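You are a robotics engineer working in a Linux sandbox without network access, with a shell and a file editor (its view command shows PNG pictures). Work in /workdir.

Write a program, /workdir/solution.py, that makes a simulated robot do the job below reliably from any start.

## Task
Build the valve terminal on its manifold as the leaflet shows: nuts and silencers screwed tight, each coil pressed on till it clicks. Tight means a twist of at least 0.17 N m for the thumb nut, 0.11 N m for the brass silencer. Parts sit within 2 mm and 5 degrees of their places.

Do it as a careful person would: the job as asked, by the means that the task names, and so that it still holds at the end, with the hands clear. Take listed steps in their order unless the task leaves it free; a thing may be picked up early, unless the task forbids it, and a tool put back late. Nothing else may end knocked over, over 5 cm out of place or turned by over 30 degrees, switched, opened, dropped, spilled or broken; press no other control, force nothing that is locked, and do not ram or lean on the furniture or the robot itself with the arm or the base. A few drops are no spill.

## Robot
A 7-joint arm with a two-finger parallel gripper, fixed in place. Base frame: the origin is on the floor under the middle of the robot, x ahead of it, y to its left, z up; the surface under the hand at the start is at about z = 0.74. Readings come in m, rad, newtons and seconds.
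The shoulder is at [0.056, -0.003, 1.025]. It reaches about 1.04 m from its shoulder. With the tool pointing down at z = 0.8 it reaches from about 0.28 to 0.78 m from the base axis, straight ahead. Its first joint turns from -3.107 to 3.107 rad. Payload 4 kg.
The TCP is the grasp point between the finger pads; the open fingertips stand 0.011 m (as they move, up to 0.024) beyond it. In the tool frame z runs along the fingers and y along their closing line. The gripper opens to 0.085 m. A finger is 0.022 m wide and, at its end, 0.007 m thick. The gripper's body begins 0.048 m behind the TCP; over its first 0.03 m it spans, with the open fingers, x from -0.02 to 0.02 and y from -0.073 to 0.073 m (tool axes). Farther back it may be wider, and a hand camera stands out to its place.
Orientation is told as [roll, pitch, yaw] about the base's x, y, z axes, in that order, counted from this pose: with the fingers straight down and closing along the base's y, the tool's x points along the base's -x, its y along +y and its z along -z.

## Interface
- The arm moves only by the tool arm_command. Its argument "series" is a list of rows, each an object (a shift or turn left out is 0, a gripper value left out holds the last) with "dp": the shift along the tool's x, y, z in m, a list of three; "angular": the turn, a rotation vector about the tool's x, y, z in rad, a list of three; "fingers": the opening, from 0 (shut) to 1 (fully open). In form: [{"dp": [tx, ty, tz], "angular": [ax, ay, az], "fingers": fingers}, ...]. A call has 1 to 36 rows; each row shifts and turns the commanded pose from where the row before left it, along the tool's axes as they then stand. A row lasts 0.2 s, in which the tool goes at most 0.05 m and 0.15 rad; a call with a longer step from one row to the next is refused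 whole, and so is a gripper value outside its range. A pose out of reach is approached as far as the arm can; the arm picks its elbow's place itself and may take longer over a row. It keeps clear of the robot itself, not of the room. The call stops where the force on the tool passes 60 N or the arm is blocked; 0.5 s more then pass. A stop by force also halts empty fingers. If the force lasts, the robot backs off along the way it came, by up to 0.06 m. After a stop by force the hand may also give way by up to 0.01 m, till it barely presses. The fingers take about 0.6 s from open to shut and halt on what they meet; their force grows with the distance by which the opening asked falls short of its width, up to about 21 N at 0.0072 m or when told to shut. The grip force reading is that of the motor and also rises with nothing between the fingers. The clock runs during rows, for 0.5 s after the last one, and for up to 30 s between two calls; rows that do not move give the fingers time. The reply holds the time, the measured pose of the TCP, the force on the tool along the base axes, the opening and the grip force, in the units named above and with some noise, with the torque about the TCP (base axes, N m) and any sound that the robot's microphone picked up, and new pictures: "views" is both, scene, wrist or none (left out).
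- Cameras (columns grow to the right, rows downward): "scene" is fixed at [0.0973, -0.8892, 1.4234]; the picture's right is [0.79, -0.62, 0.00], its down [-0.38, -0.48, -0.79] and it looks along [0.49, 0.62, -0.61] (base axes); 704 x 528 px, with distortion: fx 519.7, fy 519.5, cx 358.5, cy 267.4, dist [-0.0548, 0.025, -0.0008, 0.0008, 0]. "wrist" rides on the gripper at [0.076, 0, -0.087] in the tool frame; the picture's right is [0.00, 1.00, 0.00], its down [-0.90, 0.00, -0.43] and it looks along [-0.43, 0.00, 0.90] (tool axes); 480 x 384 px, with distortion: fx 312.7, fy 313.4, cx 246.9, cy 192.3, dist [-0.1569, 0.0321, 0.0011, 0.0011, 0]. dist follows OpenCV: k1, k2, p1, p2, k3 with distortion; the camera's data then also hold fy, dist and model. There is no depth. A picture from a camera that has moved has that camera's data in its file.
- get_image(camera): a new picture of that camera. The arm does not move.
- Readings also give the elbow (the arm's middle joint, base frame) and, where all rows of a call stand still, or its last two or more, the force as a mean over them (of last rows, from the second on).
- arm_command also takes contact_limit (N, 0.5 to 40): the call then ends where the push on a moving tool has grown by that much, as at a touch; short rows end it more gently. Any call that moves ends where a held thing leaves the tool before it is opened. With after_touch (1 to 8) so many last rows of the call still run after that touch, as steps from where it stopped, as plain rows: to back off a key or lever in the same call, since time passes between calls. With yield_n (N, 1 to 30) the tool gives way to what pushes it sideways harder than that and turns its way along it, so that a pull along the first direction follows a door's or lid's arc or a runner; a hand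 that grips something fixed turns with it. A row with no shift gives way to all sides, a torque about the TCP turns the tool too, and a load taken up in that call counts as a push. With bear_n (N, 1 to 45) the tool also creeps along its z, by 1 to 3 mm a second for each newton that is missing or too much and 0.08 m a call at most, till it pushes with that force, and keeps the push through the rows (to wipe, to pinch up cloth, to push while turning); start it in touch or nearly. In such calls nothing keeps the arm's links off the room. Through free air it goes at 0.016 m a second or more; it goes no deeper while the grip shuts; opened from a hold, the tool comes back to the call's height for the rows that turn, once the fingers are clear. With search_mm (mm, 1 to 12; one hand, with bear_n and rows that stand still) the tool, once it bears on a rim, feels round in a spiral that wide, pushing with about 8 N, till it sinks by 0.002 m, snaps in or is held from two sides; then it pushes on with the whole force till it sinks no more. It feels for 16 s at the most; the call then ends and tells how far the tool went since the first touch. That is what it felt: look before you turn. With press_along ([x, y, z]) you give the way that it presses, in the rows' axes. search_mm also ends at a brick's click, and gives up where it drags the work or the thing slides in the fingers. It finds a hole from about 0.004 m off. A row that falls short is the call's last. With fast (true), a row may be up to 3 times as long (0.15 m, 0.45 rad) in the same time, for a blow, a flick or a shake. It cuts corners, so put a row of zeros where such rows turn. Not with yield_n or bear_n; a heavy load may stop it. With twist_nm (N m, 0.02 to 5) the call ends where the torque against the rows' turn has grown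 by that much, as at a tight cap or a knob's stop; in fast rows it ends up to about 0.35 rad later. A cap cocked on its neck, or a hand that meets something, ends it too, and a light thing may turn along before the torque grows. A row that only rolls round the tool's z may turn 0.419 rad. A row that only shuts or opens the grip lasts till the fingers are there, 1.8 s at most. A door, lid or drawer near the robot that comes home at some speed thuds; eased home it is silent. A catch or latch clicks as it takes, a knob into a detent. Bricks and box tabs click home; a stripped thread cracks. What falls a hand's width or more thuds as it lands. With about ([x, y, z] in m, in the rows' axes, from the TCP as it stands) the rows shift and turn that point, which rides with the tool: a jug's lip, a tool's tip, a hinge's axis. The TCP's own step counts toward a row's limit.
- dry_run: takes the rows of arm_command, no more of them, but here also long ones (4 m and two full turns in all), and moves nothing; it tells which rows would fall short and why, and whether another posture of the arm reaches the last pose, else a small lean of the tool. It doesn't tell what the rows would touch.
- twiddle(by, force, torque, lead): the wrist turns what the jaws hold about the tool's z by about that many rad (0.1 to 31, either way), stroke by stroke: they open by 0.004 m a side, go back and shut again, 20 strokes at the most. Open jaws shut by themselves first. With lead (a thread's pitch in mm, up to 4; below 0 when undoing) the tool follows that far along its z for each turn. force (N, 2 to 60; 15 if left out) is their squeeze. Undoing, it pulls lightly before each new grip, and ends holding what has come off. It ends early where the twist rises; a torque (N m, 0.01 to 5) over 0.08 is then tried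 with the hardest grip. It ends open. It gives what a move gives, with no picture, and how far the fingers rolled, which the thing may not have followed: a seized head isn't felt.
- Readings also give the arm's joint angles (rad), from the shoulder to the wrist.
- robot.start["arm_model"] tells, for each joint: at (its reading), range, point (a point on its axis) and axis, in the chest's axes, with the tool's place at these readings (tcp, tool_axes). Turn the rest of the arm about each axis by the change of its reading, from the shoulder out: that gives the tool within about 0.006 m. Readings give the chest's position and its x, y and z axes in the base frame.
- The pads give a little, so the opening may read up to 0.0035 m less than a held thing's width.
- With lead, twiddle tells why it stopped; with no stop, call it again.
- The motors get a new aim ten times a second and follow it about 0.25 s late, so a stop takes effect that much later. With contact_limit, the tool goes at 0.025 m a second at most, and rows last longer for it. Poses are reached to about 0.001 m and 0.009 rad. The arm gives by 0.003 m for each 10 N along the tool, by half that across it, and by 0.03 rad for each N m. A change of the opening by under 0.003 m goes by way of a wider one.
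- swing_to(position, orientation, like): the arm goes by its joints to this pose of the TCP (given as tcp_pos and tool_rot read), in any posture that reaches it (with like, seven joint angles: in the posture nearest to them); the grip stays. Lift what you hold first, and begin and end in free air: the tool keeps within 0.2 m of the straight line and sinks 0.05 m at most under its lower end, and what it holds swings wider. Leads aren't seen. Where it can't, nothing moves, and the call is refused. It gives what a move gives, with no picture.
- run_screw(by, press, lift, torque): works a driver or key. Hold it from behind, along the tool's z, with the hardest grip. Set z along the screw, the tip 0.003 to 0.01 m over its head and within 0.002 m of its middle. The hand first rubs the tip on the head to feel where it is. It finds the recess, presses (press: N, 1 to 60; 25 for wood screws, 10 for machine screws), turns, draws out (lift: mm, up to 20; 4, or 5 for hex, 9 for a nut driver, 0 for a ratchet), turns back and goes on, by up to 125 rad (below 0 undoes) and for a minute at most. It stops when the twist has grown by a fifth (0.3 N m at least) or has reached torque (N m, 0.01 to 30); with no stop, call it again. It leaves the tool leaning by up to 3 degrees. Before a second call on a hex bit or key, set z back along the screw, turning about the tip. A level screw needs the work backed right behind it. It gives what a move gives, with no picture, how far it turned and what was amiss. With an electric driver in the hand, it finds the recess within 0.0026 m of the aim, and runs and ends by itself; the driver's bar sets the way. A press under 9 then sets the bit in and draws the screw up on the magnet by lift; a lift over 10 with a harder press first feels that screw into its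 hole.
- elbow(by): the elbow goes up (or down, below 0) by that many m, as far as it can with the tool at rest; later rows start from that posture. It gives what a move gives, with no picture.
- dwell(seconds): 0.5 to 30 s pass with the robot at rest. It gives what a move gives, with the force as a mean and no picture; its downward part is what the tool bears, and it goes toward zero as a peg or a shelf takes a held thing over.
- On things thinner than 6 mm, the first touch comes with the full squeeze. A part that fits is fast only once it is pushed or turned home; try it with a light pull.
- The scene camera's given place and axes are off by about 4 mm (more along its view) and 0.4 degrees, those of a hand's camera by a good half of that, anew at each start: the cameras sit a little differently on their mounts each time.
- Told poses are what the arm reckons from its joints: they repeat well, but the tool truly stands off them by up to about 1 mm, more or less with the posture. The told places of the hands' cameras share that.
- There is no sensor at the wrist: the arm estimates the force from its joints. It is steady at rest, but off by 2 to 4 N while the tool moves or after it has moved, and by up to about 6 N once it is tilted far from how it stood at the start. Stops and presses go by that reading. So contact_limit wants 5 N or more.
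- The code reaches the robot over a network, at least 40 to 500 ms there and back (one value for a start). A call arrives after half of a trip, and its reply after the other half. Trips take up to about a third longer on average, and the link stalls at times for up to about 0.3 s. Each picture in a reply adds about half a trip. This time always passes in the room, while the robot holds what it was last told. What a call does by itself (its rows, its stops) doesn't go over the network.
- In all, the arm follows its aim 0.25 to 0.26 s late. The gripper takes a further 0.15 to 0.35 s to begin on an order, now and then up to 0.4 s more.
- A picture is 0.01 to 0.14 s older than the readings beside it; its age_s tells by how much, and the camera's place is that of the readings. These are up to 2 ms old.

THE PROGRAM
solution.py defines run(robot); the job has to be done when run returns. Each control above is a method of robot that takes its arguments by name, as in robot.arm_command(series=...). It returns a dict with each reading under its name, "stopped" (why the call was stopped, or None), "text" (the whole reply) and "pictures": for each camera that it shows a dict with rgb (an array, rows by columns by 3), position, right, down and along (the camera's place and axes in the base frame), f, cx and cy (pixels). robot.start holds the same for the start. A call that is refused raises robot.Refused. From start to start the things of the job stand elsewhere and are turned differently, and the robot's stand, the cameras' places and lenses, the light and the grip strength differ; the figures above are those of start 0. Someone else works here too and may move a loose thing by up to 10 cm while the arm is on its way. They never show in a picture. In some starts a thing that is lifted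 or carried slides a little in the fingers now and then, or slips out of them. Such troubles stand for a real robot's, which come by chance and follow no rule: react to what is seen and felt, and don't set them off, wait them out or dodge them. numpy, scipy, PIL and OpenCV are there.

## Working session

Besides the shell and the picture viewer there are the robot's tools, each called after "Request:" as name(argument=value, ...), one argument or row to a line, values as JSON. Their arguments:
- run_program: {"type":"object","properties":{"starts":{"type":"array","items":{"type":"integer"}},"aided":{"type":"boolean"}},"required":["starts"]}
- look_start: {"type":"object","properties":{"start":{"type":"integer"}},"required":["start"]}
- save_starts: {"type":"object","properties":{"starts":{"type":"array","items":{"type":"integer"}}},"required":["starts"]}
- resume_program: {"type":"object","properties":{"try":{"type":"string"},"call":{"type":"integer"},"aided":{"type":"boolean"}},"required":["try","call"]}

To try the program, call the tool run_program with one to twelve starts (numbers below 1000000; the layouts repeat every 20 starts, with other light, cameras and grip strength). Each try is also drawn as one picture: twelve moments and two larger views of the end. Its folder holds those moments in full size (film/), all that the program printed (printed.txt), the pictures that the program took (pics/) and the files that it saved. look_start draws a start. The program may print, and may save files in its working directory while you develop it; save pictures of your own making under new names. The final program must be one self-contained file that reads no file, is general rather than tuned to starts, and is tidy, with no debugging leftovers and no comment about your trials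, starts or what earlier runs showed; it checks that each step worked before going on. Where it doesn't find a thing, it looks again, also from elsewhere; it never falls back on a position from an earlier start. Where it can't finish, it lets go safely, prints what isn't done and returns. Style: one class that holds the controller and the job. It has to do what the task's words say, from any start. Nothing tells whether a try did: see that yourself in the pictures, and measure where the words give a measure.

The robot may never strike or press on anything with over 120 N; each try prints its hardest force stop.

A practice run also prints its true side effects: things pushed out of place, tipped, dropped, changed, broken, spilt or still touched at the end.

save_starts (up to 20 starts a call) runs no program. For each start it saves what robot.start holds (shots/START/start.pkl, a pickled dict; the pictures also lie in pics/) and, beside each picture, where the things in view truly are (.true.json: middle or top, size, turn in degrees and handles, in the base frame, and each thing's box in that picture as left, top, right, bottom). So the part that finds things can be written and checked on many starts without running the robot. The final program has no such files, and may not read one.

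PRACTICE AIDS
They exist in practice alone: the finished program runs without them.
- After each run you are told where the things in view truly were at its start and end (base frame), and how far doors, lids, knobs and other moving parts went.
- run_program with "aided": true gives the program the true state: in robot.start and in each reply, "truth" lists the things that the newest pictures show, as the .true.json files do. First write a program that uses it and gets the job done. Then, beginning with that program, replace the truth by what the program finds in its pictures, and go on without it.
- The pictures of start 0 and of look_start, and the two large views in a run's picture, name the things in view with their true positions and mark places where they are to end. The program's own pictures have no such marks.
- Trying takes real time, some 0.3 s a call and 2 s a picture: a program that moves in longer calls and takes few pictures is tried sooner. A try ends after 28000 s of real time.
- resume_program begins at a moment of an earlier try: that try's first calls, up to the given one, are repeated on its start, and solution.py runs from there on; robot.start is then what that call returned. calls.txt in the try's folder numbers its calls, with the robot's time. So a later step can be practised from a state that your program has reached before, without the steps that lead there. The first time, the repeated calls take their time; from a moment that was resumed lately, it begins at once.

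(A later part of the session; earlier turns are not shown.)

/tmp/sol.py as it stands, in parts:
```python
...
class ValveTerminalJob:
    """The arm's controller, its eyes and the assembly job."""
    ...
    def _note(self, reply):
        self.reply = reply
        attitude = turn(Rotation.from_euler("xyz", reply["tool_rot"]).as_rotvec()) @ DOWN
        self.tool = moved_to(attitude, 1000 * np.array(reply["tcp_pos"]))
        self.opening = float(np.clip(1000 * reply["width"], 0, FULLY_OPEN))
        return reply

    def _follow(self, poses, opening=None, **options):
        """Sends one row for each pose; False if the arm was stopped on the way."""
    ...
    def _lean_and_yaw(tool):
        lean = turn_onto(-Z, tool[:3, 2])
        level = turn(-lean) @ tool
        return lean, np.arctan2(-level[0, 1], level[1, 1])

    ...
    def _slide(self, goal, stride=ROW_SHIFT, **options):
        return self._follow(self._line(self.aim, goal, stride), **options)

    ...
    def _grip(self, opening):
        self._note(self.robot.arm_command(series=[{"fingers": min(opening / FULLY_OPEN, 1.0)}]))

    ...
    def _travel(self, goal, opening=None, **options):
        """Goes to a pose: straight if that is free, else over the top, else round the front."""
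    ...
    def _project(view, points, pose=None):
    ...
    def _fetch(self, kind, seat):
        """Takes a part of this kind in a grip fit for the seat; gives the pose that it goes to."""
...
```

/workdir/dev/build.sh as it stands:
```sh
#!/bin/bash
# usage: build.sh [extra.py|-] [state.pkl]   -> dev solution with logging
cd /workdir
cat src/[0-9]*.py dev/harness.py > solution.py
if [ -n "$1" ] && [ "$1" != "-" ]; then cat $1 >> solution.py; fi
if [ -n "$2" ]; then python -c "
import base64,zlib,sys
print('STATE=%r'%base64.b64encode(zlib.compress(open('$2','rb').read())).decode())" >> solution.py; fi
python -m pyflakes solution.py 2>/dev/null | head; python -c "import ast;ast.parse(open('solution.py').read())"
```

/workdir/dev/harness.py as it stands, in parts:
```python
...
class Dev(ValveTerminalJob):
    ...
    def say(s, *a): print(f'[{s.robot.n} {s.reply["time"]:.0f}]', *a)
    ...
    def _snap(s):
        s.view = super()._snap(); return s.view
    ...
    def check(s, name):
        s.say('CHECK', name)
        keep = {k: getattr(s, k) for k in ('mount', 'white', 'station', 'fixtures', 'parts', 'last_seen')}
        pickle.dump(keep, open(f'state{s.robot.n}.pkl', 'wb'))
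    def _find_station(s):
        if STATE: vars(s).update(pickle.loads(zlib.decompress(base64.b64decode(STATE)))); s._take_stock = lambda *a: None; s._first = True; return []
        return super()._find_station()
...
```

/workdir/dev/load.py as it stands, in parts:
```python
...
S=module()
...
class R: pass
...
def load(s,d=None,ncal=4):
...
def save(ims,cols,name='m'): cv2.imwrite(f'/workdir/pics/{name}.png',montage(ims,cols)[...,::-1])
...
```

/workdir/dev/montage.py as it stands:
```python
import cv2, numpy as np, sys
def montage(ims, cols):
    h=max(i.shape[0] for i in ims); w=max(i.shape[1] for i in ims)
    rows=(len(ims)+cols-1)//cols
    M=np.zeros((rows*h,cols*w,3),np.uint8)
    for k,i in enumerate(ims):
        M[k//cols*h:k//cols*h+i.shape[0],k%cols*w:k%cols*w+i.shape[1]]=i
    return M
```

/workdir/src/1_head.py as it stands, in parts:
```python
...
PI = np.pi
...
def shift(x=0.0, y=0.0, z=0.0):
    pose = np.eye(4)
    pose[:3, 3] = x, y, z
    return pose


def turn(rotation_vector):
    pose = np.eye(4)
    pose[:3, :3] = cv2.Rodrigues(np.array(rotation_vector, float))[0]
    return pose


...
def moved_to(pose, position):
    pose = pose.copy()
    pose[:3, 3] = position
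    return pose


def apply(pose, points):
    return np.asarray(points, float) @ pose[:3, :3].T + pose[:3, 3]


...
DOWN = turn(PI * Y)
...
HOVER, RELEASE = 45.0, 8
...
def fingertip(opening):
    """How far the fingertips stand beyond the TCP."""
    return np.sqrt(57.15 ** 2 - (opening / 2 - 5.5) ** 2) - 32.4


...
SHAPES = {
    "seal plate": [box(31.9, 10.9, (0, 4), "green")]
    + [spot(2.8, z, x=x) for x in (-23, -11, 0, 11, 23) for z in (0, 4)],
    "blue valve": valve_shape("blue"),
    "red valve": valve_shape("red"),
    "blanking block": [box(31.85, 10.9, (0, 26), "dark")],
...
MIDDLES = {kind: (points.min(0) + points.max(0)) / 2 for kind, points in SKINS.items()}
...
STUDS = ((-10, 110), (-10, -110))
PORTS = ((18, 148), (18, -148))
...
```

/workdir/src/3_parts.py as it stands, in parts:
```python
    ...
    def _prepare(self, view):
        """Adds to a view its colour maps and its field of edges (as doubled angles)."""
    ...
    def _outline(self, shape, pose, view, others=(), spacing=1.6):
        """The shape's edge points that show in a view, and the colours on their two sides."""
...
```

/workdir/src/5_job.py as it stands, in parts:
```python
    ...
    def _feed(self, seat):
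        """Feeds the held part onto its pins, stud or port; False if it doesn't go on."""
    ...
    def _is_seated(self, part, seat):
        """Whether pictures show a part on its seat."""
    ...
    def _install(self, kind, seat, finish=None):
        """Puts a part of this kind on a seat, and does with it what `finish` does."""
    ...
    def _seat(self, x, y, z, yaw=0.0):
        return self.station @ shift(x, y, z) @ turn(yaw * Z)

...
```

```bash
cd /workdir && ls runs/012_start0 runs/008*; tail -3 runs/012_start0/calls.txt | cut -c1-200; head -3 runs/012_start0/calls.txt | cut -c1-200; cut -c1-250 runs/008*/printed.txt | head -70
```

```text
runs/008_start0:
calls.txt
film
film.png
log.pkl
pics
printed.txt
solution.py

runs/012_start0:
calls.txt
film
film.png
hand.pkl
pics
printed.txt
solution.py
state141.pkl
state49.pkl
state85.pkl
tiles0.png
406 620.5 s arm_command
407 621.6 s dwell
408 621.7 s get_image
1 2.5 s arm_command
2 3.5 s dwell
3 3.7 s get_image
  grip 0 0.024 20.9 [ 0.4967 -0.553   0.7774] [-0.1, 0.2, 1.1] 274.3
  lifted [ 0.4968 -0.552   0.9008] [-1.1, 0.2, -0.3] 0.024 275.7 []
stopped stopped in row 8: the force on the tool changed by as much as was asked; the commanded pose now lies on the row's line, as far along as the tool got
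  down 0.8522 [ 0.55   -0.3007  0.8471] [-1.0, 0.0, 0.7] 0.0232 282.9 ["stopped in row 8: the force on the tool changed by as much as was asked; the commanded pose now lies on the row's line, as far along as the tool got"]
   truth [([0.55, -0.3, 0.827], -102.0, 0)]
  search [ 0.55   -0.3006  0.8461] [-0.7, 0.9, 7.2] 0.0232 300.3 ['mean force: [-1.07, 0.28, 7.54]', 'the tool went since the first touch: [-0.0001, 0.0, -0.001]']
   truth [([0.55, -0.3, 0.826], -105.0, 0)]
  twiddle [ 0.5497 -0.3005  0.8429] [0.4, -0.4, 0.1] 0.0352 349.0 ['mean force: [0.33, -0.24, 0.14]', 'fingers rolled: 12.566', 'strokes: 5']
[0.007, -0.01, 0.005] -2.189
   truth [([0.55, -0.3, 0.825], -104.0, 0)]
  twiddle [ 0.5499 -0.3005  0.8409] [-0.5, 0.2, 0.4] 0.0352 406.8 ['mean force: [-0.55, 0.35, 0.23]', 'fingers rolled: 12.566', 'strokes: 5']
[-0.007, -0.012, 0.011] -2.164
   truth [([0.55, -0.3, 0.823], -104.0, 0)]
  twiddle [ 0.5502 -0.3001  0.8391] [0.0, -0.8, 0.1] 0.0352 464.6 ['mean force: [-0.05, -0.81, 0.09]', 'fingers rolled: 12.566', 'strokes: 5']
[-0.012, -0.015, 0.016] -2.152
   truth [([0.55, -0.3, 0.821], -104.0, 0)]
  twiddle [ 0.5498 -0.3001  0.8368] [-0.5, 0.9, 0.5] 0.0352 523.2 ['mean force: [-0.53, 0.65, 0.51]', 'fingers rolled: 12.566', 'strokes: 5']
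[-0.019, -0.019, 0.021] -2.138
   truth [([0.55, -0.3, 0.819], -104.0, 0)]
  twiddle [ 0.5515 -0.3011  0.8373] [0.0, 1.1, -0.1] 0.0348 598.0 ['mean force: [-0.4, 0.92, 0.26]', 'fingers rolled: 9.285', 'strokes: 9', 'stopped: the twist at the wrist rose to the torque asked for']
[0.012, 0.03, 3.028] 0.421
   truth [([0.55, -0.3, 0.817], 108.0, 0)]
  grip 0 0.0216 20.8 [ 0.3298 -0.3255  0.7742] [0.3, 0.8, 1.3] 607.2
  lifted [ 0.3305 -0.3262  0.9002] [-0.1, -0.8, -0.9] 0.0216 608.6 []
  down 0.8388 [ 0.5792 -0.1143  0.8384] [-1.2, -0.1, 4.0] 0.0216 616.0 ['heard: snap']
   truth [([0.579, -0.113, 0.817], 37.0, 0)]
  push [ 0.5793 -0.1142  0.8383] [-0.6, -0.6, 6.8] 0.0216 617.1 []
  push [ 0.5795 -0.1143  0.8382] [-2.0, 0.6, 8.9] 0.0216 618.1 []
  push [ 0.5797 -0.1142  0.8382] [-1.6, -0.1, 10.4] 0.0216 619.1 []
  push [ 0.58   -0.1144  0.838 ] [-2.1, 0.8, 13.8] 0.0216 620.2 []
  push [ 0.5801 -0.1143  0.838 ] [-4.0, 0.1, 15.8] 0.0216 621.2 []
  push [ 0.5804 -0.1145  0.8354] [-2.5, 0.3, 14.1] 0.0216 622.2 []
  push [ 0.5804 -0.1146  0.8354] [-4.2, 1.1, 17.0] 0.0216 623.3 []
  push [ 0.5804 -0.1145  0.8353] [-3.3, 0.1, 17.9] 0.0216 624.3 []
   truth [([0.58, -0.114, 0.817], 35.0, 0)]
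  grip 0.028 0.028 0.0 [ 0.5799 -0.1145  0.8356] [-1.4, -0.3, 0.5] 626.5
   truth [([0.579, -0.114, 0.818], 35.0, 0)]
  grip 0 0.0216 20.7 [ 0.3666 -0.561   0.774 ] [-1.6, -0.2, 0.6] 635.4
  lifted [ 0.3667 -0.5612  0.9001] [-0.3, 0.0, -1.0] 0.0216 636.6 []
stopped stopped in row 6: the force on the tool changed by as much as was asked; the commanded pose now lies on the row's line, as far along as the tool got
  down 0.8388 [ 0.58   -0.1522  0.8557] [0.5, -1.5, 3.2] 0.0216 643.7 ["stopped in row 6: the force on the tool changed by as much as was asked; the commanded pose now lies on the row's line, as far along as the tool got"]
   truth [([0.579, -0.114, 0.818], 35.0, 0)]
  search [ 0.5814 -0.1531  0.85  ] [-0.5, 0.5, 9.2] 0.0216 647.0 ['mean force: [-0.06, 0.85, 10.41]', 'the tool went since the first touch: [0.0014, -0.001, -0.005]', 'stopped in row 3: it sank and bears again, or is held from two sides; the commande
   truth [([0.579, -0.114, 0.818], 35.0, 0)]
  grip 0.028 0.0276 0.1 [ 0.5815 -0.154   0.8546] [-0.3, -1.2, 2.3] 649.9
   truth [([0.579, -0.114, 0.818], 35.0, 0)]
  grip 0 0.02 20.7 [ 0.332  -0.4007  0.7883] [0.5, 0.6, 0.6] 659.0
  lifted [ 0.3321 -0.3998  0.9002] [-0.8, 0.2, -0.9] 0.02 660.2 []
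stopped stopped in row 8: the force on the tool changed by as much as was asked; the commanded pose now lies on the row's line, as far along as the tool got
  down 0.8230 [ 0.5792 -0.0424  0.8185] [0.0, 0.5, 0.2] 0.02 667.7 ["stopped in row 8: the force on the tool changed by as much as was asked; the commanded pose now lies on the row's line, as far along as the tool got"]
   truth []
  twiddle [ 0.5737 -0.0221  0.8172] [0.4, -0.7, -0.3] 0.0 698.2 ['mean force: [0.15, -0.67, -0.3]', 'fingers rolled: 3.491', 'strokes: 2', 'stopped: the grip shut on nothing']
[0.007, -0.007, 1.902] -0.984
   truth []
  twiddle [ 0.5737 -0.0221  0.8172] [0.2, -0.8, -0.2] 0.0 700.5 ['mean force: [0.16, -0.76, -0.23]', 'fingers rolled: 0.0', 'strokes: 0', 'stopped: the jaws are shut, and hold nothing']
[0.007, -0.007, 1.902] -0.984
   truth []
  twiddle [ 0.5737 -0.0221  0.8172] [0.3, -0.9, -0.2] 0.0 702.8 ['mean force: [0.26, -0.85, -0.19]', 'fingers rolled: 0.0', 'strokes: 0', 'stopped: the jaws are shut, and hold nothing']
[0.007, -0.007, 1.902] -0.984
   truth []
  twiddle [ 0.5737 -0.0221  0.8172] [0.4, -0.8, -0.4] 0.0 705.1 ['mean force: [0.38, -0.89, -0.33]', 'fingers rolled: 0.0', 'strokes: 0', 'stopped: the jaws are shut, and hold nothing']
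[0.007, -0.007, 1.902] -0.984
   truth []
  twiddle [ 0.5737 -0.0221  0.8172] [0.4, -1.0, 0.0] 0.0 707.3 ['mean force: [0.39, -0.92, -0.21]', 'fingers rolled: 0.0', 'strokes: 0', 'stopped: the jaws are shut, and hold nothing']
[0.007, -0.007, 1.902] -0.984
   truth []
```

```bash
cd /workdir && cat > dev/x2.py <<'EOF'

def main(j):
    j._find_station(); r=j.robot
    KIND=['thumb nut']; AX=[None]
    def rep(tag,pic=True):
        if pic: r.get_image(camera='wrist')
        t=[(t['centre'][2],t['yaw'],t['tilt']) for t in r.truth if t['name']==KIND[0] and norm(np.array(t['centre'][:2])*1000-j.tool[:2,3])<20]
        j.say(tag,'j7',j.reply['joint angles'][6],'yaw',round(np.degrees(j._lean_and_yaw(j.tool)[1]),1),'Tz',j.reply['torque'][2],'F',j.reply['contact_force'],f'w{j.opening:.1f} g{j.reply["grasp_force"]}',(j.tool[:3,3]-AX[0][:3,3]).round(1),t if pic else '')
    def roll(angle,rate=.41,lead=0,**o):
        n=int(abs(angle)/rate)+1
        return j._follow([j.aim@turn(angle*k/n*Z)@shift(z=lead*angle/2/PI*k/n) for k in range(1,n+1)],**o)
    def rewind(width,tipz,by):
        j._grip(width+6)
        roll(-by)
        yaw=j._lean_and_yaw(j.aim)[1]
        j._slide(moved_to(turn(yaw*Z)@DOWN,AX[0][:3,3]+(tipz+fingertip(width))*Z))
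    def goto(seat,width,tipz):
        AX[0]=seat; j._travel(moved_to(j.aim,seat[:3,3]+(tipz+68)*Z),width+6); j._slide(moved_to(j.aim,seat[:3,3]+(tipz+fingertip(width))*Z),4,contact_limit=8)
    def up(): j._slide(j.aim@shift(z=-HOVER),12)
    def tz(n=3):
        return round(np.mean([j._note(r.dwell(seconds=.5))['torque'][2] for _ in range(n)]),3)
    def strokes(width,tipz,n,sq=3,**o):
        for k in range(n):
            rewind(width,tipz,min(2*PI,(j.reply['joint angles'][6]*-1+2.6)/.85)); j._grip(width-sq); rep('gripped',False)
            ok=roll(2*PI,lead=1,**o); rep('stroke %s'%ok)
    def curve(width,tipz,steps):
        rewind(width,tipz,2.0); roll(.1); j.say('open',tz()); j._grip(0); j.say('shut',tz())
        for a in steps:
            roll(a); t=tz(2); rep(f'step {a} mean {t}')
        j._grip(width+6); j.say('open',tz()); rep('after')
    A=j._seat(*STUDS[1],38); B=j._seat(*STUDS[0],38)
    print(r.dwell(seconds=2)['text'])
    goto(A,24,5); strokes(24,5,2); up()
    goto(B,24,5); strokes(24,5,5); curve(24,5,[.02,.02,.03,.05,.1,.1,.2,.2,.4,.4]); up()
    goto(A,24,5); strokes(24,5,2); curve(24,5,[.02,.02,.03,.05,.1,.1,.2,.2,.4,.4]); up()
    goto(B,24,5); curve(24,5,[.02,.02,.03,.05,.1,.1,.2]); up(); j._snap(); j.check('nuts')
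    for y in (76,38,-38,-76):
        j._install('solenoid coil',j._seat(19,y,30))
    KIND[0]='brass silencer'; S=j._seat(*PORTS[0],-8); AX[0]=S
    goal=j._fetch('brass silencer',S); ok=j._feed(goal); rep('fed %s'%ok); j.check('sil')
    roll((j.reply['joint angles'][6]+2.6),lead=1); rep('first')
    p=j.held; j.held=None; p.pose=goal; p.built=True
    strokes(20,30,4); curve(20,30,[.02,.02,.03,.05,.1,.1,.2,.2,.4,.4]); up(); j._snap(); j.say(j._is_seated(p,goal)); j.check('done')
EOF
dev/build.sh dev/x2.py runs/012_start0/state141.pkl
```

```text
(no output)
```

Request:
resume_program(
  try="012_start0",
  call=408,
  aided=true,
)

```text
start 0: the program ran to its end; ended at 1219 s after 439 calls; force stops 0; side effects: none; picture: runs/013_start0/film.png
truly, at the start (base frame, m): seal plate middle [0.679, -0.097, 0.758], turned -90.0 degrees; seal plate middle [0.679, -0.14, 0.758], turned -90.0 degrees; seal plate middle [0.679, -0.183, 0.758], turned -90.0 degrees; seal plate middle [0.679, -0.226, 0.758], turned -90.0 degrees; seal plate middle [0.679, -0.269, 0.758], turned -90.0 degrees; blue valve middle [0.383, -0.09, 0.763], turned 145.0 degrees; red valve middle [0.398, 0.128, 0.763], turned -47.0 degrees; blanking block middle [0.447, 0.034, 0.757], turned 105.0 degrees; blue valve middle [0.767, 0.162, 0.763], turned 152.0 degrees; red valve middle [0.493, 0.113, 0.771], turned 125.0 degrees; clamp bar middle [0.595, -0.412, 0.762], turned 0.0 degrees; thumb nut middle [0.754, -0.572, 0.749], turned 130.0 degrees; thumb nut middle [0.497, -0.553, 0.757], turned -93.0 degrees; solenoid coil middle [0.786, -0.407, 0.753], turned 131.0 degrees; solenoid coil middle [0.644, -0.337, 0.753], turned -137.0 degrees; solenoid coil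 middle [0.33, -0.326, 0.753], turned 37.0 degrees
truly, at the end (base frame, m): seal plate middle [0.56, -0.152, 0.776], turned -90.0 degrees; seal plate middle [0.561, -0.266, 0.776], turned -90.0 degrees; blue valve middle [0.56, -0.114, 0.801], turned -90.0 degrees; red valve middle [0.56, -0.266, 0.801], turned -90.0 degrees; blanking block middle [0.56, -0.19, 0.791], turned 90.0 degrees; blue valve middle [0.56, -0.228, 0.801], turned -90.0 degrees; red valve middle [0.56, -0.152, 0.801], turned -89.0 degrees; clamp bar middle [0.55, -0.19, 0.808], turned -90.0 degrees; thumb nut middle [0.754, -0.572, 0.749], turned 130.0 degrees; thumb nut middle [0.49, -0.547, 0.76], turned 91.0 degrees; solenoid coil middle [0.579, -0.266, 0.818], turned -111.0 degrees; solenoid coil middle [0.579, -0.114, 0.819], turned -122.0 degrees; solenoid coil middle [0.579, -0.152, 0.818], turned 30.0 degrees; solenoid coil middle [0.579, -0.228, 0.818], turned 99.0 degrees; brass silencer middle [0.64, -0.047, 0.75], turned 124.0 degrees; brass silencer middle [0.661, -0.555, 0.769], turned -178.0 degrees
.2, 0.9] w0.0 g17.3 [-0.4 -0.4 53.9] []
[405 1187] step 0.1 mean -0.195 j7 -1.763 yaw 63.6 Tz -0.19 F [-0.6, 0.6, 0.9] w0.0 g16.4 [-0.3 -0.4 54.7] []
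[409 1191] step 0.1 mean -0.185 j7 -1.841 yaw 57.9 Tz -0.19 F [-1.3, 0.8, 0.1] w0.0 g17.3 [-0.2 -0.7 55. ] []
[413 1194] step 0.2 mean -0.09 j7 -2.005 yaw 46.3 Tz -0.08 F [-0.7, 1.5, 0.7] w0.0 g17.6 [-0.  -0.2 54.8] []
[417 1197] step 0.2 mean -0.08 j7 -2.164 yaw 34.9 Tz -0.08 F [-0.6, 0.3, 0.5] w0.0 g16.9 [-0.3 -0.3 54.6] []
[421 1200] step 0.4 mean 0.0 j7 -2.375 yaw 12.1 Tz -0.01 F [-1.1, 0.3, 0.5] w0.0 g16.8 [-0.   0.2 55.1] []
[425 1204] step 0.4 mean -0.085 j7 -2.616 yaw -11.0 Tz -0.09 F [-1.0, -0.3, 0.2] w0.0 g17.1 [-0.6 -0.2 54.6] []
[429 1209] open -0.07
[430 1209] after j7 -2.616 yaw -11.0 Tz -0.04 F [-1.1, -0.7, 0.2] w26.0 g0.2 [-0.6 -0.2 54.6] []
[439 1218] seated False 0.0 
[439 1218] False
[439 1218] CHECK done
[439 1218] END
```

```bash
cd /workdir && cut -c1-200 runs/013_start0/printed.txt | head -150
```

```text
time: 611.4
tcp_pos: [0.6259, 0.0724, 0.8827]
tool_rot: [0.014, 0.009, 2.382]
contact_force: [-0.4, -0.2, -1.2]
mean force: [-0.44, -0.45, -0.93]
torque: [0.08, -0.07, 0.0]
width: 0.0308
grasp_force: 0.1
joint angles: [-0.309, 0.979, -1.004, 1.243, 0.817, 1.339, -1.417]
elbow: [0.3868, -0.113, 1.2638]
chest position: [-0.0002, -0.0001, 1.0248]
chest axes: [[1.0, 0.0, 0.0], [0.0, 1.0, 0.0], [0.0, 0.0, 1.0]]
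[7 624] gripped j7 3.03 yaw 5.1 Tz 0.08 F [-0.6, 1.5, -0.2] w20.8 g0.0 [ 0.7 -0.  29. ] 
[9 630] stroke True j7 -1.948 yaw 5.0 Tz -0.07 F [0.2, -0.1, -1.5] w20.8 g0.1 [ 0.3 -0.1 27.8] []
[13 639] gripped j7 2.227 yaw -48.6 Tz -0.01 F [-0.3, 0.4, 0.4] w20.8 g0.1 [-0.3  0.5 29.2] 
[15 645] stroke True j7 -2.702 yaw -48.3 Tz -0.02 F [-0.1, -0.2, -0.8] w20.8 g0.0 [ 0.5  0.1 27.9] []
[23 663] gripped j7 2.604 yaw -53.1 Tz -0.13 F [0.9, 0.1, -0.1] w20.8 g0.1 [ 0.   0.6 28.4] 
[25 669] stroke True j7 -2.95 yaw -53.2 Tz -0.12 F [-0.4, -0.5, -0.7] w20.8 g0.1 [-0.2  0.5 27.6] []
[29 678] gripped j7 1.66 yaw -53.1 Tz 0.0 F [-1.5, -0.4, -0.4] w20.8 g0.0 [ 0.4  0.5 28.8] 
[31 684] stroke True j7 -2.969 yaw -52.8 Tz 0.02 F [0.1, 0.2, 0.3] w20.8 g0.0 [ 0.7  0.3 27.6] []
[35 693] gripped j7 1.602 yaw -53.1 Tz 0.0 F [0.2, -0.2, 0.1] w20.8 g0.1 [-0.2 -0.2 29.5] 
[37 699] stroke True j7 -2.967 yaw -53.3 Tz -0.06 F [-1.4, -0.6, 0.0] w20.8 g0.2 [-0.2  0.3 27.8] []
[41 708] gripped j7 1.641 yaw -53.0 Tz -0.14 F [-0.9, 0.1, 1.0] w20.8 g0.0 [-0.2 -0.1 29.3] 
[43 714] stroke True j7 -2.951 yaw -53.0 Tz 0.07 F [-1.5, 1.2, -0.6] w20.8 g0.0 [ 0.3  0.2 27.9] []
[47 723] gripped j7 1.66 yaw -53.1 Tz -0.08 F [-0.1, 0.4, 0.0] w20.8 g0.2 [-0.2 -0.1 29. ] 
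[49 728] stroke True j7 -2.957 yaw -53.0 Tz 0.04 F [0.7, 0.5, -0.7] w20.8 g0.0 [ 0.3 -0.4 27.1] []
[56 738] open -0.093
[60 742] shut -0.1
[64 746] step 0.02 mean -0.065 j7 -1.803 yaw 54.7 Tz -0.07 F [1.1, -0.6, -0.1] w5.6 g20.6 [-0.6 -0.4 28.3] []
[68 749] step 0.02 mean -0.065 j7 -1.817 yaw 53.8 Tz -0.08 F [1.1, -1.3, 0.0] w5.6 g20.8 [-0.7 -0.3 28.3] []
[72 752] step 0.03 mean -0.05 j7 -1.847 yaw 51.7 Tz -0.06 F [1.5, -1.0, 1.0] w5.6 g20.5 [-0.6 -0.3 28.3] []
[76 755] step 0.05 mean -0.09 j7 -1.881 yaw 49.0 Tz -0.09 F [2.7, -1.0, 0.1] w5.6 g20.9 [-0.5 -0.2 28.3] []
[80 758] step 0.1 mean 0.065 j7 -1.962 yaw 43.4 Tz 0.08 F [1.7, -1.8, -0.1] w5.2 g20.5 [-0.5 -0.  28.3] []
[84 762] step 0.1 mean -0.02 j7 -2.051 yaw 37.4 Tz -0.04 F [3.7, -1.4, -0.3] w5.6 g20.7 [-0.2  0.3 28.2] []
[88 765] step 0.2 mean -0.08 j7 -2.208 yaw 26.0 Tz -0.06 F [-1.8, 0.8, 1.1] w5.6 g21.2 [-0.3  0.2 28.2] []
[92 768] step 0.2 mean -0.205 j7 -2.372 yaw 14.5 Tz -0.21 F [2.2, -1.6, 0.4] w5.2 g20.8 [-0.3  0.3 28.2] []
[96 771] step 0.4 mean -0.105 j7 -2.601 yaw -8.5 Tz -0.1 F [-0.1, 0.1, -0.2] w5.6 g20.8 [-0.7  0.5 28.4] []
[100 775] step 0.4 mean -0.245 j7 -2.819 yaw -31.2 Tz -0.23 F [-3.0, 4.3, 1.0] w5.6 g20.5 [-1.2  0.8 28.5] []
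[104 780] open -0.187
[105 780] after j7 -2.819 yaw -31.2 Tz -0.18 F [-0.2, 0.5, 0.5] w30.4 g0.1 [-1.2  0.8 28.6] []
[112 797] gripped j7 2.334 yaw -42.3 Tz -0.06 F [0.2, 0.4, 0.3] w21.2 g0.2 [ 0.1 -0.3 29.4] 
[114 803] stroke True j7 -2.597 yaw -42.3 Tz -0.06 F [-1.8, -0.5, -0.1] w21.2 g0.0 [-0.2 -1.  27.7] []
[118 812] gripped j7 2.19 yaw -51.8 Tz 0.07 F [-0.2, 0.3, 0.4] w21.2 g0.0 [ 0.3  0.4 29.6] 
[120 818] stroke True j7 -2.777 yaw -52.2 Tz -0.18 F [-0.1, 0.5, 0.3] w21.2 g0.0 [ 0.8  0.8 27.6] []
[127 826] open -0.027
[131 831] shut -0.04
[135 834] step 0.02 mean -0.01 j7 -1.546 yaw 55.9 Tz -0.04 F [0.3, 1.2, 0.1] w5.6 g21.0 [-0.1 -0.1 29.7] []
[139 837] step 0.02 mean -0.01 j7 -1.559 yaw 55.0 Tz -0.02 F [0.1, 0.8, 0.3] w5.6 g21.1 [-0.1 -0.1 29.7] []
[143 840] step 0.03 mean -0.015 j7 -1.59 yaw 53.0 Tz -0.02 F [0.1, 0.9, 0.4] w5.6 g20.7 [-0.2 -0.2 29.7] []
[147 843] step 0.05 mean 0.025 j7 -1.63 yaw 50.1 Tz 0.02 F [0.7, 0.6, 0.6] w5.6 g21.2 [-0.3 -0.6 29.4] []
[151 846] step 0.1 mean -0.035 j7 -1.714 yaw 44.3 Tz -0.04 F [-0.5, 0.3, 1.5] w5.2 g20.6 [-0.4 -0.6 29.4] []
[155 850] step 0.1 mean -0.03 j7 -1.791 yaw 39.0 Tz -0.03 F [0.0, 0.1, 0.5] w5.6 g21.0 [-0.4 -0.6 29.4] []
[159 854] step 0.2 mean -0.14 j7 -1.972 yaw 27.1 Tz -0.14 F [-2.5, -1.5, 2.1] w5.6 g20.9 [-0.4 -0.5 29.5] []
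[163 857] step 0.2 mean -0.055 j7 -2.136 yaw 15.9 Tz -0.07 F [-2.2, -2.4, 2.7] w5.2 g20.2 [ 0.  -0.2 29.5] []
[167 860] step 0.4 mean 0.025 j7 -2.379 yaw -7.2 Tz 0.02 F [0.1, -2.2, 3.0] w5.6 g20.6 [ 0.7 -0.  29.5] []
[171 863] step 0.4 mean 0.005 j7 -2.627 yaw -30.2 Tz 0.0 F [1.7, -2.4, 3.1] w5.6 g20.5 [ 0.4 -0.2 29.6] []
[175 869] open -0.05
[176 869] after j7 -2.625 yaw -30.2 Tz -0.04 F [0.2, -0.1, -0.2] w30.4 g0.1 [-0.1 -0.2 28.9] []
     ! 182 arm_command ['out of reach, approached as far as the arm can: row 4 (row 4: joint 7 at its end (1 is at the shoulder); short']
[187 892] open -0.043
[191 897] shut 0.01
[195 900] step 0.02 mean 0.035 j7 2.946 yaw 37.0 Tz 0.03 F [-2.8, 2.0, 1.2] w5.6 g20.9 [-0.4  0.1 29.3] []
[199 903] step 0.02 mean 0.04 j7 2.934 yaw 36.1 Tz 0.04 F [-0.4, 0.2, 1.0] w5.6 g21.2 [-0.5  0.1 29.3] []
[203 907] step 0.03 mean 0.005 j7 2.906 yaw 34.1 Tz 0.0 F [-3.2, 1.6, 0.5] w5.6 g21.5 [-0.4  0.1 29.3] []
[207 910] step 0.05 mean 0.055 j7 2.857 yaw 31.2 Tz 0.05 F [-0.3, 0.8, 0.2] w5.6 g20.7 [-0.3  0.1 29.3] []
[211 913] step 0.1 mean -0.02 j7 2.768 yaw 25.5 Tz -0.03 F [1.2, -0.2, 0.6] w5.6 g20.5 [-0.2  0.1 29.3] []
[215 917] step 0.1 mean 0.02 j7 2.67 yaw 19.8 Tz 0.01 F [-0.4, 0.0, -0.2] w5.6 g21.1 [-0.2  0.1 29.3] []
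[219 920] step 0.2 mean 0.025 j7 2.484 yaw 8.3 Tz 0.03 F [2.0, 1.7, 0.1] w5.6 g20.5 [ 0.   0.2 29.3] []
[223 925] open -0.043
[224 925] after j7 2.484 yaw 8.3 Tz -0.04 F [-0.3, -0.2, 0.4] w30.4 g0.0 [-0.7 -0.6 29.1] []
[227 927] CHECK nuts
[230 931] plan solenoid coil [ 644. -337.  756.] tilt 0.0 m0.78 final c0.1 w22/40 a[-0.  0. 16.] p0
[238 946] pick True true[-0.4  0.4 22.1] t1 w21.6 [-0.3  0.  -0.2]
[241 951]   hand [(0.57, array([ 3.3, -0.1,  0.4, -0. , -1.3, -0. ])), (0.67, array([-0.1, -0.1,  6.9, -0. ,  3.2,  0. ]))] true[-0.5  0.4 -1.2] t2
[245 956]   lower -1.7 xy [0.3 0. ] [0.0, 0.3, 1.8] False
[249 960] seated True 0.66 true[-0.5  0.6 -0.9] t0
[249 960] CHECK solenoid coil
[252 963] plan solenoid coil [ 330. -327.  756.] tilt 0.0 m0.79 final c0.2 w22/40 a[-0.  0. 16.] p0
[259 972] pick True true[ 0.1  1.  26.1] t0 w22.0 [0.5 0.  0. ]
[262 977]   hand [(0.63, array([-0.5, -0. , -0. ,  0. ,  0. , -0. ])), (0.65, array([-0.1, -0. ,  0.1, -0. ,  3.8,  0. ]))] true[-0.8 -0.1 -2.1] t0
     ! 266 arm_command ['heard: snap']
[266 983]   lower -1.5 xy [0.3 0.1] [-0.7, 0.9, 4.2] False
[270 987] seated True 0.71 true[-0.5  0.6 -1.9] t0
[270 987] CHECK solenoid coil
[273 990] plan solenoid coil [ 786. -408.  756.] tilt 0.0 m0.89 final None
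[273 990] plan solenoid coil [ 786. -408.  756.] tilt 0.0 m0.89 stage c1.3 w22/40 a[-1.  0. 16.] p30
[280 1005] pick True true[-0.   0.5 26.1] t0 w22.0 [-0.5  0.  -0.5]
[283 1013]   hand [(0.7, array([-0.6, -0.3,  0.3,  0. ,  0.1, -0. ])), (0.71, array([-1.1, -0.3,  1.1,  0. ,  0. , -0. ]))] true[ 0.8  0.2 -2.2] t0
[287 1018]   lower -1.0 xy [ 0.1 -0.1] [0.2, 0.5, 0.9] True
[293 1026] plan solenoid coil [ 367. -562.  756.] tilt 0.0 m0.80 final c0.1 w22/40 a[-0.  0. 16.] p0
[300 1035] pick True true[-0.1  1.8 25.1] t0 w22.0 [-0.7  0.   0.6]
[303 1040]   hand [(0.7, array([-0.2, -0.4,  0.2, -0. ,  0. ,  0. ])), (0.68, array([-0.6, -0.3,  1.1, -0. ,  3. ,  0. ]))] 
     ! 307 arm_command ['heard: snap']
[307 1046]   lower -1.8 xy [ 0.6 -0. ] [-1.1, -0.6, 3.5] False
[311 1049] seated True 0.74 
[311 1049] CHECK solenoid coil
[314 1052] plan solenoid coil [ 371. -271.  756.] tilt 0.0 m0.80 final c0.2 w22/40 a[-0.  0. 16.] p0
[321 1062] pick True true[-0.4  1.3 26.1] t0 w21.6 [ 0.4  0.  -0.8]
[324 1066]   hand [(0.62, array([-0.1, -0.2,  0. , -0. , -0.2, -0. ])), (0.64, array([-0.3, -0.2,  1. , -0. ,  3.6,  0. ]))] true[-0.3  0.8 -2.5] t0
     ! 326 arm_command ['heard: snap']
[326 1070]   lower -1.0 xy [ 0.2 -0.6] [-1.6, 1.3, 4.0] False
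[330 1074] seated True 0.75 true[-0.3  0.6 -1.9] t0
[330 1074] CHECK solenoid coil
[333 1077] plan brass silencer [ 332. -400.  761.] tilt 0.0 m0.97 final c0.0 w20/38 a[-0.  0. 28.] p0
[340 1087] pick True true[ 0.3  1.7 27.6] t1 w20.0 [-0.6  0.   0.2]
[343 1092]   hand [(0.62, array([ 0.1, -0. ,  0.4, -0. , -0.4, -0. ])), (0.7, array([-3.2, -0.1,  4.7, -0. ,  0.5,  0. ]))] 
[347 1096]   lower -0.2 xy [ 0.4 -0.4] [-0.9, 0.6, 4.8] False
[348 1096] fed True j7 -0.01 yaw -165.3 Tz -0.05 F [-0.9, 0.6, 4.8] w20.0 g21.2 [ 4.4  0.5 57.6] []
[348 1096] CHECK sil
[350 1099] first j7 -1.611 yaw 46.5 Tz -0.12 F [-1.8, 0.8, 5.3] w20.0 g20.9 [ 4.7  0.3 57.7] [(0.795, -45.0, 0)]
[354 1107] gripped j7 2.04 yaw -29.9 Tz 0.08 F [0.8, 1.2, -0.3] w16.8 g0.0 [ 0.4 -0.8 54.6] 
[356 1113] stroke True j7 -2.698 yaw -29.8 Tz -0.06 F [-0.2, -0.4, 0.8] w16.8 g0.0 [ 0.6 -0.3 52.7] []
[360 1122] gripped j7 1.892 yaw -32.7 Tz -0.08 F [-1.3, -0.3, 1.5] w16.8 g0.1 [-0.2  0.1 54.2] 
[362 1128] stroke True j7 -2.749 yaw -32.8 Tz -0.19 F [-0.5, 0.1, 0.2] w16.8 g0.1 [-0.2  0.4 52.3] []
[366 1137] gripped j7 1.89 yaw -32.7 Tz -0.02 F [-0.9, 0.3, 0.1] w16.8 g0.1 [-0.4 -0.1 54.4] 
[368 1142] stroke True j7 -2.749 yaw -32.7 Tz -0.19 F [-0.2, -0.2, 0.9] w16.8 g0.1 [ 0.1 -0.7 53. ] []
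[372 1151] gripped j7 1.892 yaw -32.4 Tz -0.04 F [-1.1, -0.1, 0.3] w16.8 g0.0 [-0.5 -0.2 53.7] 
[374 1157] stroke True j7 -2.752 yaw -32.7 Tz -0.04 F [-0.2, 0.1, 0.5] w16.8 g0.1 [ 0.2  0.  52.8] []
[381 1166] open -0.09
[385 1171] shut -0.097
[389 1174] step 0.02 mean -0.145 j7 -1.604 yaw 75.1 Tz -0.15 F [0.4, 0.5, 0.6] w0.0 g17.1 [-0.6  0.  53.7] []
[393 1177] step 0.02 mean -0.075 j7 -1.618 yaw 74.0 Tz -0.08 F [-0.1, 0.0, 0.2] w0.0 g16.7 [-0.6  0.  53.7] []
[397 1180] step 0.03 mean -0.15 j7 -1.642 yaw 72.3 Tz -0.15 F [-0.4, 0.4, 0.3] w0.0 g17.2 [-0.5 -0.3 53.8] []
[401 1183] step 0.05 mean -0.165 j7 -1.682 yaw 69.4 Tz -0.16 F [-1.2, 0.2, 0.9] w0.0 g17.3 [-0.4 -0.4 53.9] []
[405 1187] step 0.1 mean -0.195 j7 -1.763 yaw 63.6 Tz -0.19 F [-0.6, 0.6, 0.9] w0.0 g16.4 [-0.3 -0.4 54.7] []
[409 1191] step 0.1 mean -0.185 j7 -1.841 yaw 57.9 Tz -0.19 F [-1.3, 0.8, 0.1] w0.0 g17.3 [-0.2 -0.7 55. ] []
[413 1194] step 0.2 mean -0.09 j7 -2.005 yaw 46.3 Tz -0.08 F [-0.7, 1.5, 0.7] w0.0 g17.6 [-0.  -0.2 54.8] []
[417 1197] step 0.2 mean -0.08 j7 -2.164 yaw 34.9 Tz -0.08 F [-0.6, 0.3, 0.5] w0.0 g16.9 [-0.3 -0.3 54.6] []
[421 1200] step 0.4 mean 0.0 j7 -2.375 yaw 12.1 Tz -0.01 F [-1.1, 0.3, 0.5] w0.0 g16.8 [-0.   0.2 55.1] []
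[425 1204] step 0.4 mean -0.085 j7 -2.616 yaw -11.0 Tz -0.09 F [-1.0, -0.3, 0.2] w0.0 g17.1 [-0.6 -0.2 54.6] []
[429 1209] open -0.07
[430 1209] after j7 -2.616 yaw -11.0 Tz -0.04 F [-1.1, -0.7, 0.2] w26.0 g0.2 [-0.6 -0.2 54.6] []
[439 1218] seated False 0.0 
[439 1218] False
[439 1218] CHECK done
[439 1218] END
                                                                                                                                                                                                        
```

View /workdir/runs/013_start0/film.png

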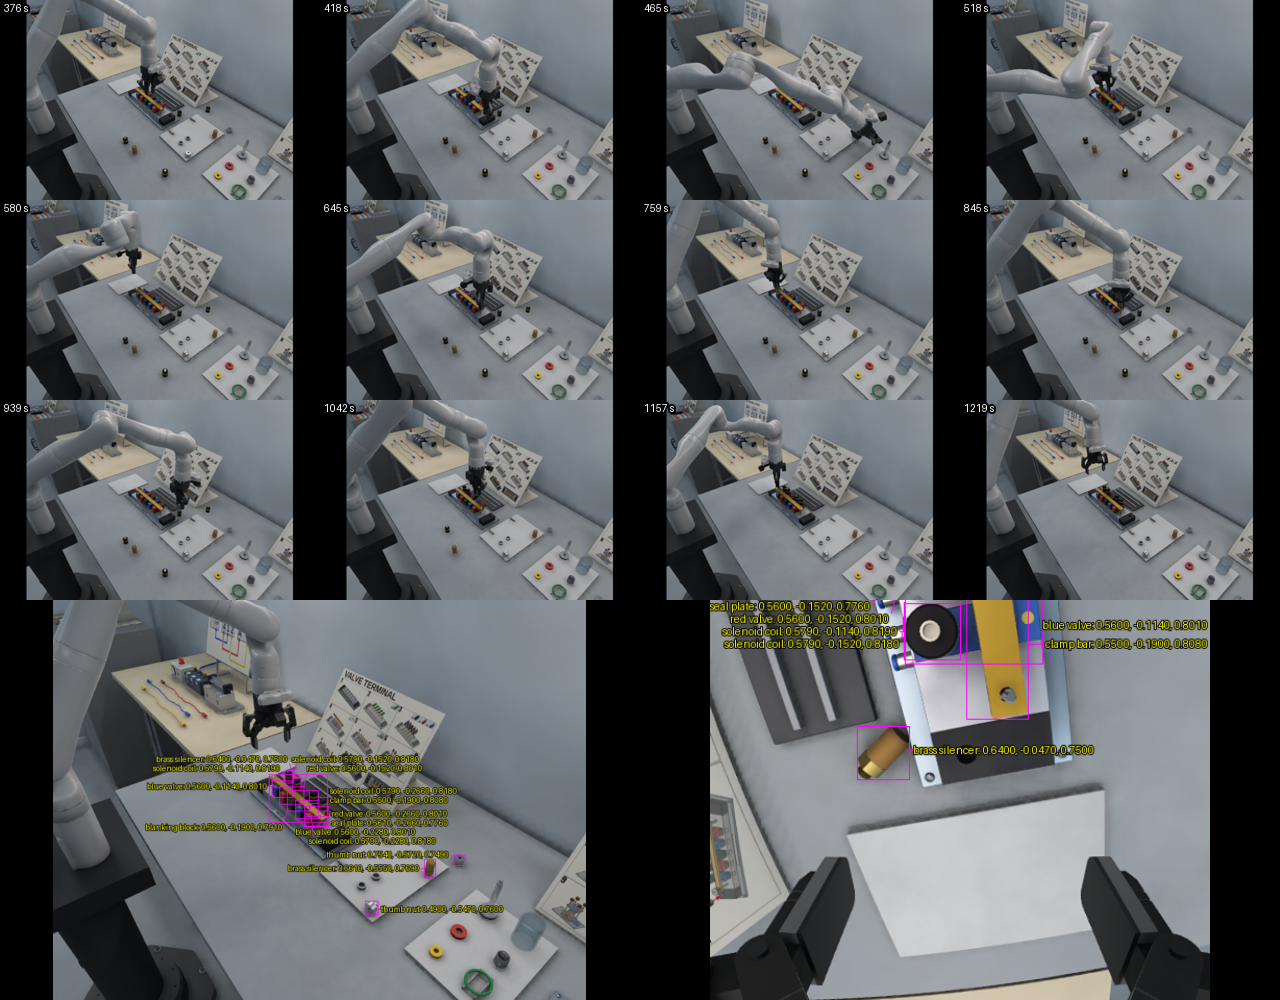

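View /workdir/runs/013_start0/tiles0.png

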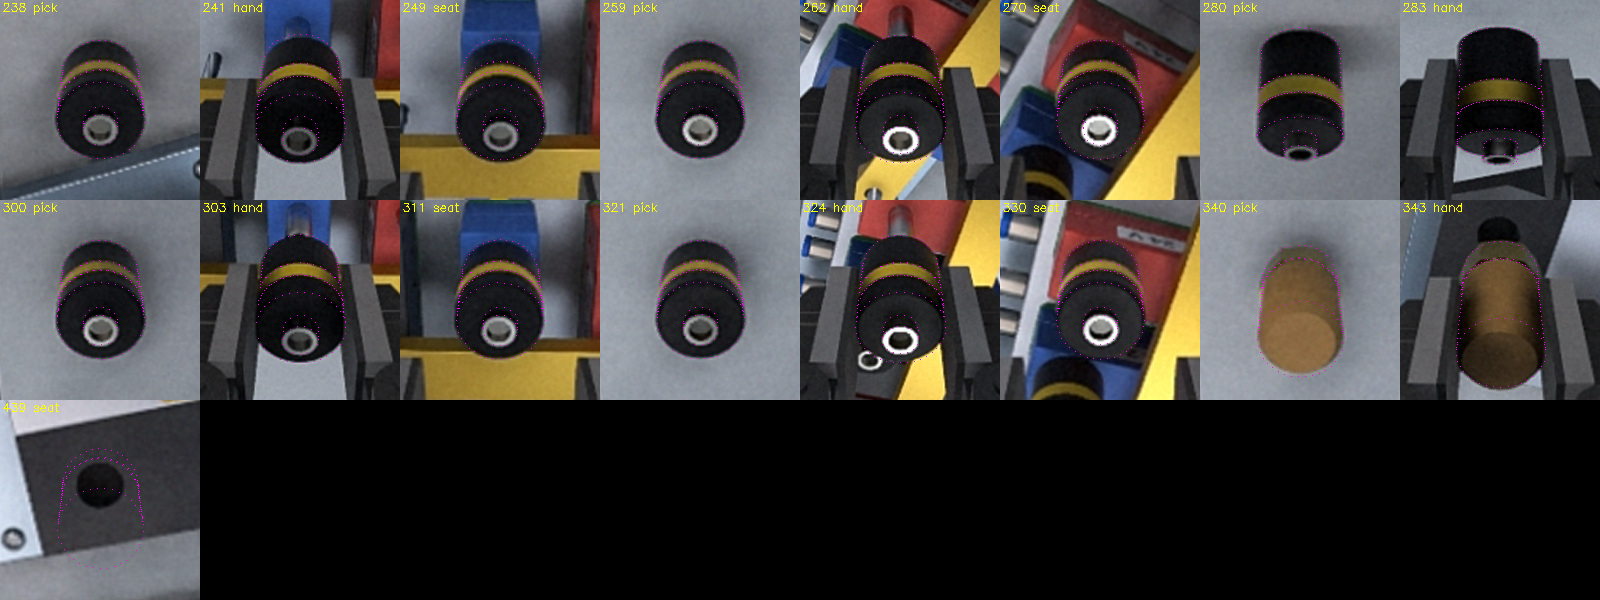

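```bash
cd /workdir
cat dev/load.py; sed -n 1,40p dev/per8.py
```

```text
import glob,json,cv2,numpy as np,pickle,importlib.util,sys,os
sys.path.insert(0,'/workdir/dev')
from montage import montage
np.set_printoptions(precision=2,suppress=True,linewidth=170)
def module():
    src=''.join(open(f).read() for f in sorted(glob.glob('/workdir/src/[0-9]*.py')))
    open('/tmp/sol.py','w').write(src)
    sp=importlib.util.spec_from_file_location('sol','/tmp/sol.py'); m=importlib.util.module_from_spec(sp); sys.modules['sol']=m; sp.loader.exec_module(m); return m
S=module()
RUNS={int(d.split('start')[1]):d for d in sorted(glob.glob('/workdir/runs/009*')+glob.glob('/workdir/runs/010*'))}
def pic(f):
    p=json.load(open(f[:-4]+'.json')); p['rgb']=cv2.imread(f)[...,::-1].copy(); return p
class R: pass
def truth(s):
    T={}
    for f in glob.glob(f'/workdir/shots/{s%20}/pics/*.true.json'):
        for t in json.load(open(f))['things']: T[(t['name'],tuple(t['centre']))]=t
    return list(T.values())
CAM=np.eye(4); CAM[:3,:3]=np.array([[0,1,0],[-np.cos(.4445),0,-np.sin(.4445)],[-np.sin(.4445),0,np.cos(.4445)]]).T; CAM[:3,3]=76,0,-87
def load(s,d=None,ncal=4):
    d=d or RUNS[s]; r=R(); r.start=pickle.load(open(f'/workdir/shots/{s%20}/start.pkl','rb')); r.start.setdefault('stopped',None)
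    j=S.ValveTerminalJob(r); V=[]
    for f in sorted(glob.glob(d+'/pics/*_wrist.png'))[1:]:
        v=j._view(pic(f)); v.tool=v.told@np.linalg.inv(CAM); v.opening=85.; v.file=f; V.append(v)
    j.station=j._match_manifold(V[0]); j._calibrate(V[:ncal])
    for v in V: v.pose=v.told@j.mount
    j.scene=j._view(pic(d+'/pics/000_scene.png'),False)
    return j,V
def save(ims,cols,name='m'): cv2.imwrite(f'/workdir/pics/{name}.png',montage(ims,cols)[...,::-1])
MID={'seal plate':2,'blue valve':23,'red valve':23,'blanking block':13,'clamp bar':4,'thumb nut':9,'solenoid coil':13.5,'brass silencer':21}
def tpose(t):
    yaw=np.radians(t['yaw']+(0 if t['name']=='clamp bar' else 90))
    return S.shift(*np.array(t['centre'])*1000)@S.turn(yaw*S.Z)@S.shift(z=-MID[t['name']])
_C={}
def cached(s):
    f=f'/tmp/c{s}.pkl'
    j=S.ValveTerminalJob.__new__(S.ValveTerminalJob)
    if not os.path.exists(f):
        j,V=load(s); pickle.dump((j.station,j.mount,[vars(v) for v in V],vars(j.scene)),open(f,'wb'))
    r=R(); r.start=pickle.load(open(f'/workdir/shots/{s%20}/start.pkl','rb')); r.start.setdefault('stopped',None)
    j=S.ValveTerminalJob(r); j.station,j.mount,V,sc=pickle.load(open(f,'rb')); j.scene=S.Record(**sc)
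    return j,[S.Record(**v) for v in V]
from per1 import *
ims=[]
for s,k,c,vi in ((3,'thumb nut',(715,-189,752),None),(11,'thumb nut',(476,-151,752),None),(11,'thumb nut',(476,-151,752),(15,16)),(11,'thumb nut',(476,-151,752),(17,18))):
    j,V=setup(s); c=np.array(c,float); V=V[:15] if vi is None else [V[i] for i in vi]
    vs=j._views_of(c,V); others=j._around(c)
    ticks=np.linspace(-1,1,13)*8.5; grid=np.stack(np.meshgrid(ticks,ticks,[0]),-1).reshape(-1,3)
    L=[]
    for a in np.arange(32)*np.pi/16:
        pose=S.shift(*c)@S.turn(a*S.Z)@S.turn(np.pi/2*S.Y)@S.shift(z=-9)
        p,m=j._best_move(k,pose,grid,vs[:1]); L.append((m,a,p))
    print(s,[round(float(l[0]),2) for l in L])
    R=[j._measure(k,l[2],vs,others) for l in sorted(L,key=lambda l:-l[0])[:5]]
    print([(round(float(np.degrees(np.arccos(np.clip(p.pose[2,2],-1,1))))),round(float(p.match),2),round(float(p.merit)),(S.middle_of(p)-c).round(1)) for p in R])
    p=max(R,key=lambda p:p.merit)
    v=vs[0]; o=j._outline(S.SHAPES[k],p.pose,v,[])
    for m in ('knurl',):
        w=S.Record(**vars(v)); w.rgb=np.uint8(np.dstack([np.clip(np.linalg.norm(v.stripes,axis=2)*2,0,1)]*3)*255); ims.append(crop(j,w,p,190,25))
    ims+=[crop(j,v,p,190,25) for v in (vs*3)[:3]]
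save(ims,8)
```

```bash
cd /workdir && cat > dev/hand1.py <<'EOF'
from load import *
def handviews(run):
    out=[]
    for h in pickle.load(open(run+'/hand.pkl','rb')):
        r=R(); r.start=pickle.load(open('/workdir/shots/0/start.pkl','rb')); r.start.setdefault('stopped',None)
        j=S.ValveTerminalJob(r); j.white=h['white']; j.tool=h['tool']
        v=S.Record(rgb=cv2.imdecode(h['png'],1),told=h['pose'],pose=h['pose'],lens=h['lens'],dist=h['dist'],tool=h['tool'],opening=h['opening'],on_wrist=True)
        j._prepare(v); out.append((j,v,h))
    return out
def over(j,v,kind,pose,size=420,h=None,draw=True):
    c=S.apply(pose,S.MIDDLES[kind]); u=j._project(v,c); h=313*(h or 26)/np.linalg.norm(c-v.pose[:3,3]); k=size/2/h
    im=cv2.warpAffine(v.rgb,np.array([[k,0,size/2-k*u[0]],[0,k,size/2-k*u[1]]]),(size,size),flags=cv2.INTER_CUBIC)
    im=np.uint8(255*(im/255.)**.7)
    if draw:
        for q in j._project(v,j._outline(S.SHAPES[kind],pose,v,v.hand).points): cv2.circle(im,tuple(np.int32(((q-u)*k+size/2).round())),1,(255,0,255),-1)
    return im
if __name__=='__main__':
    j,v,h=handviews('/workdir/runs/013_start0')[-1]
    p=h['tool']@h['grip']; print(h['kind'],np.linalg.inv(h['tool'])@p)
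    save([over(j,v,h['kind'],p,520,draw=False),over(j,v,h['kind'],p,520)],2)
EOF
cd dev && python hand1.py
```

```text
brass silencer [[-1.    0.   -0.   -0.6 ]
 [ 0.    1.   -0.    0.  ]
 [ 0.    0.   -1.   49.73]
 [ 0.    0.    0.    1.  ]]
```

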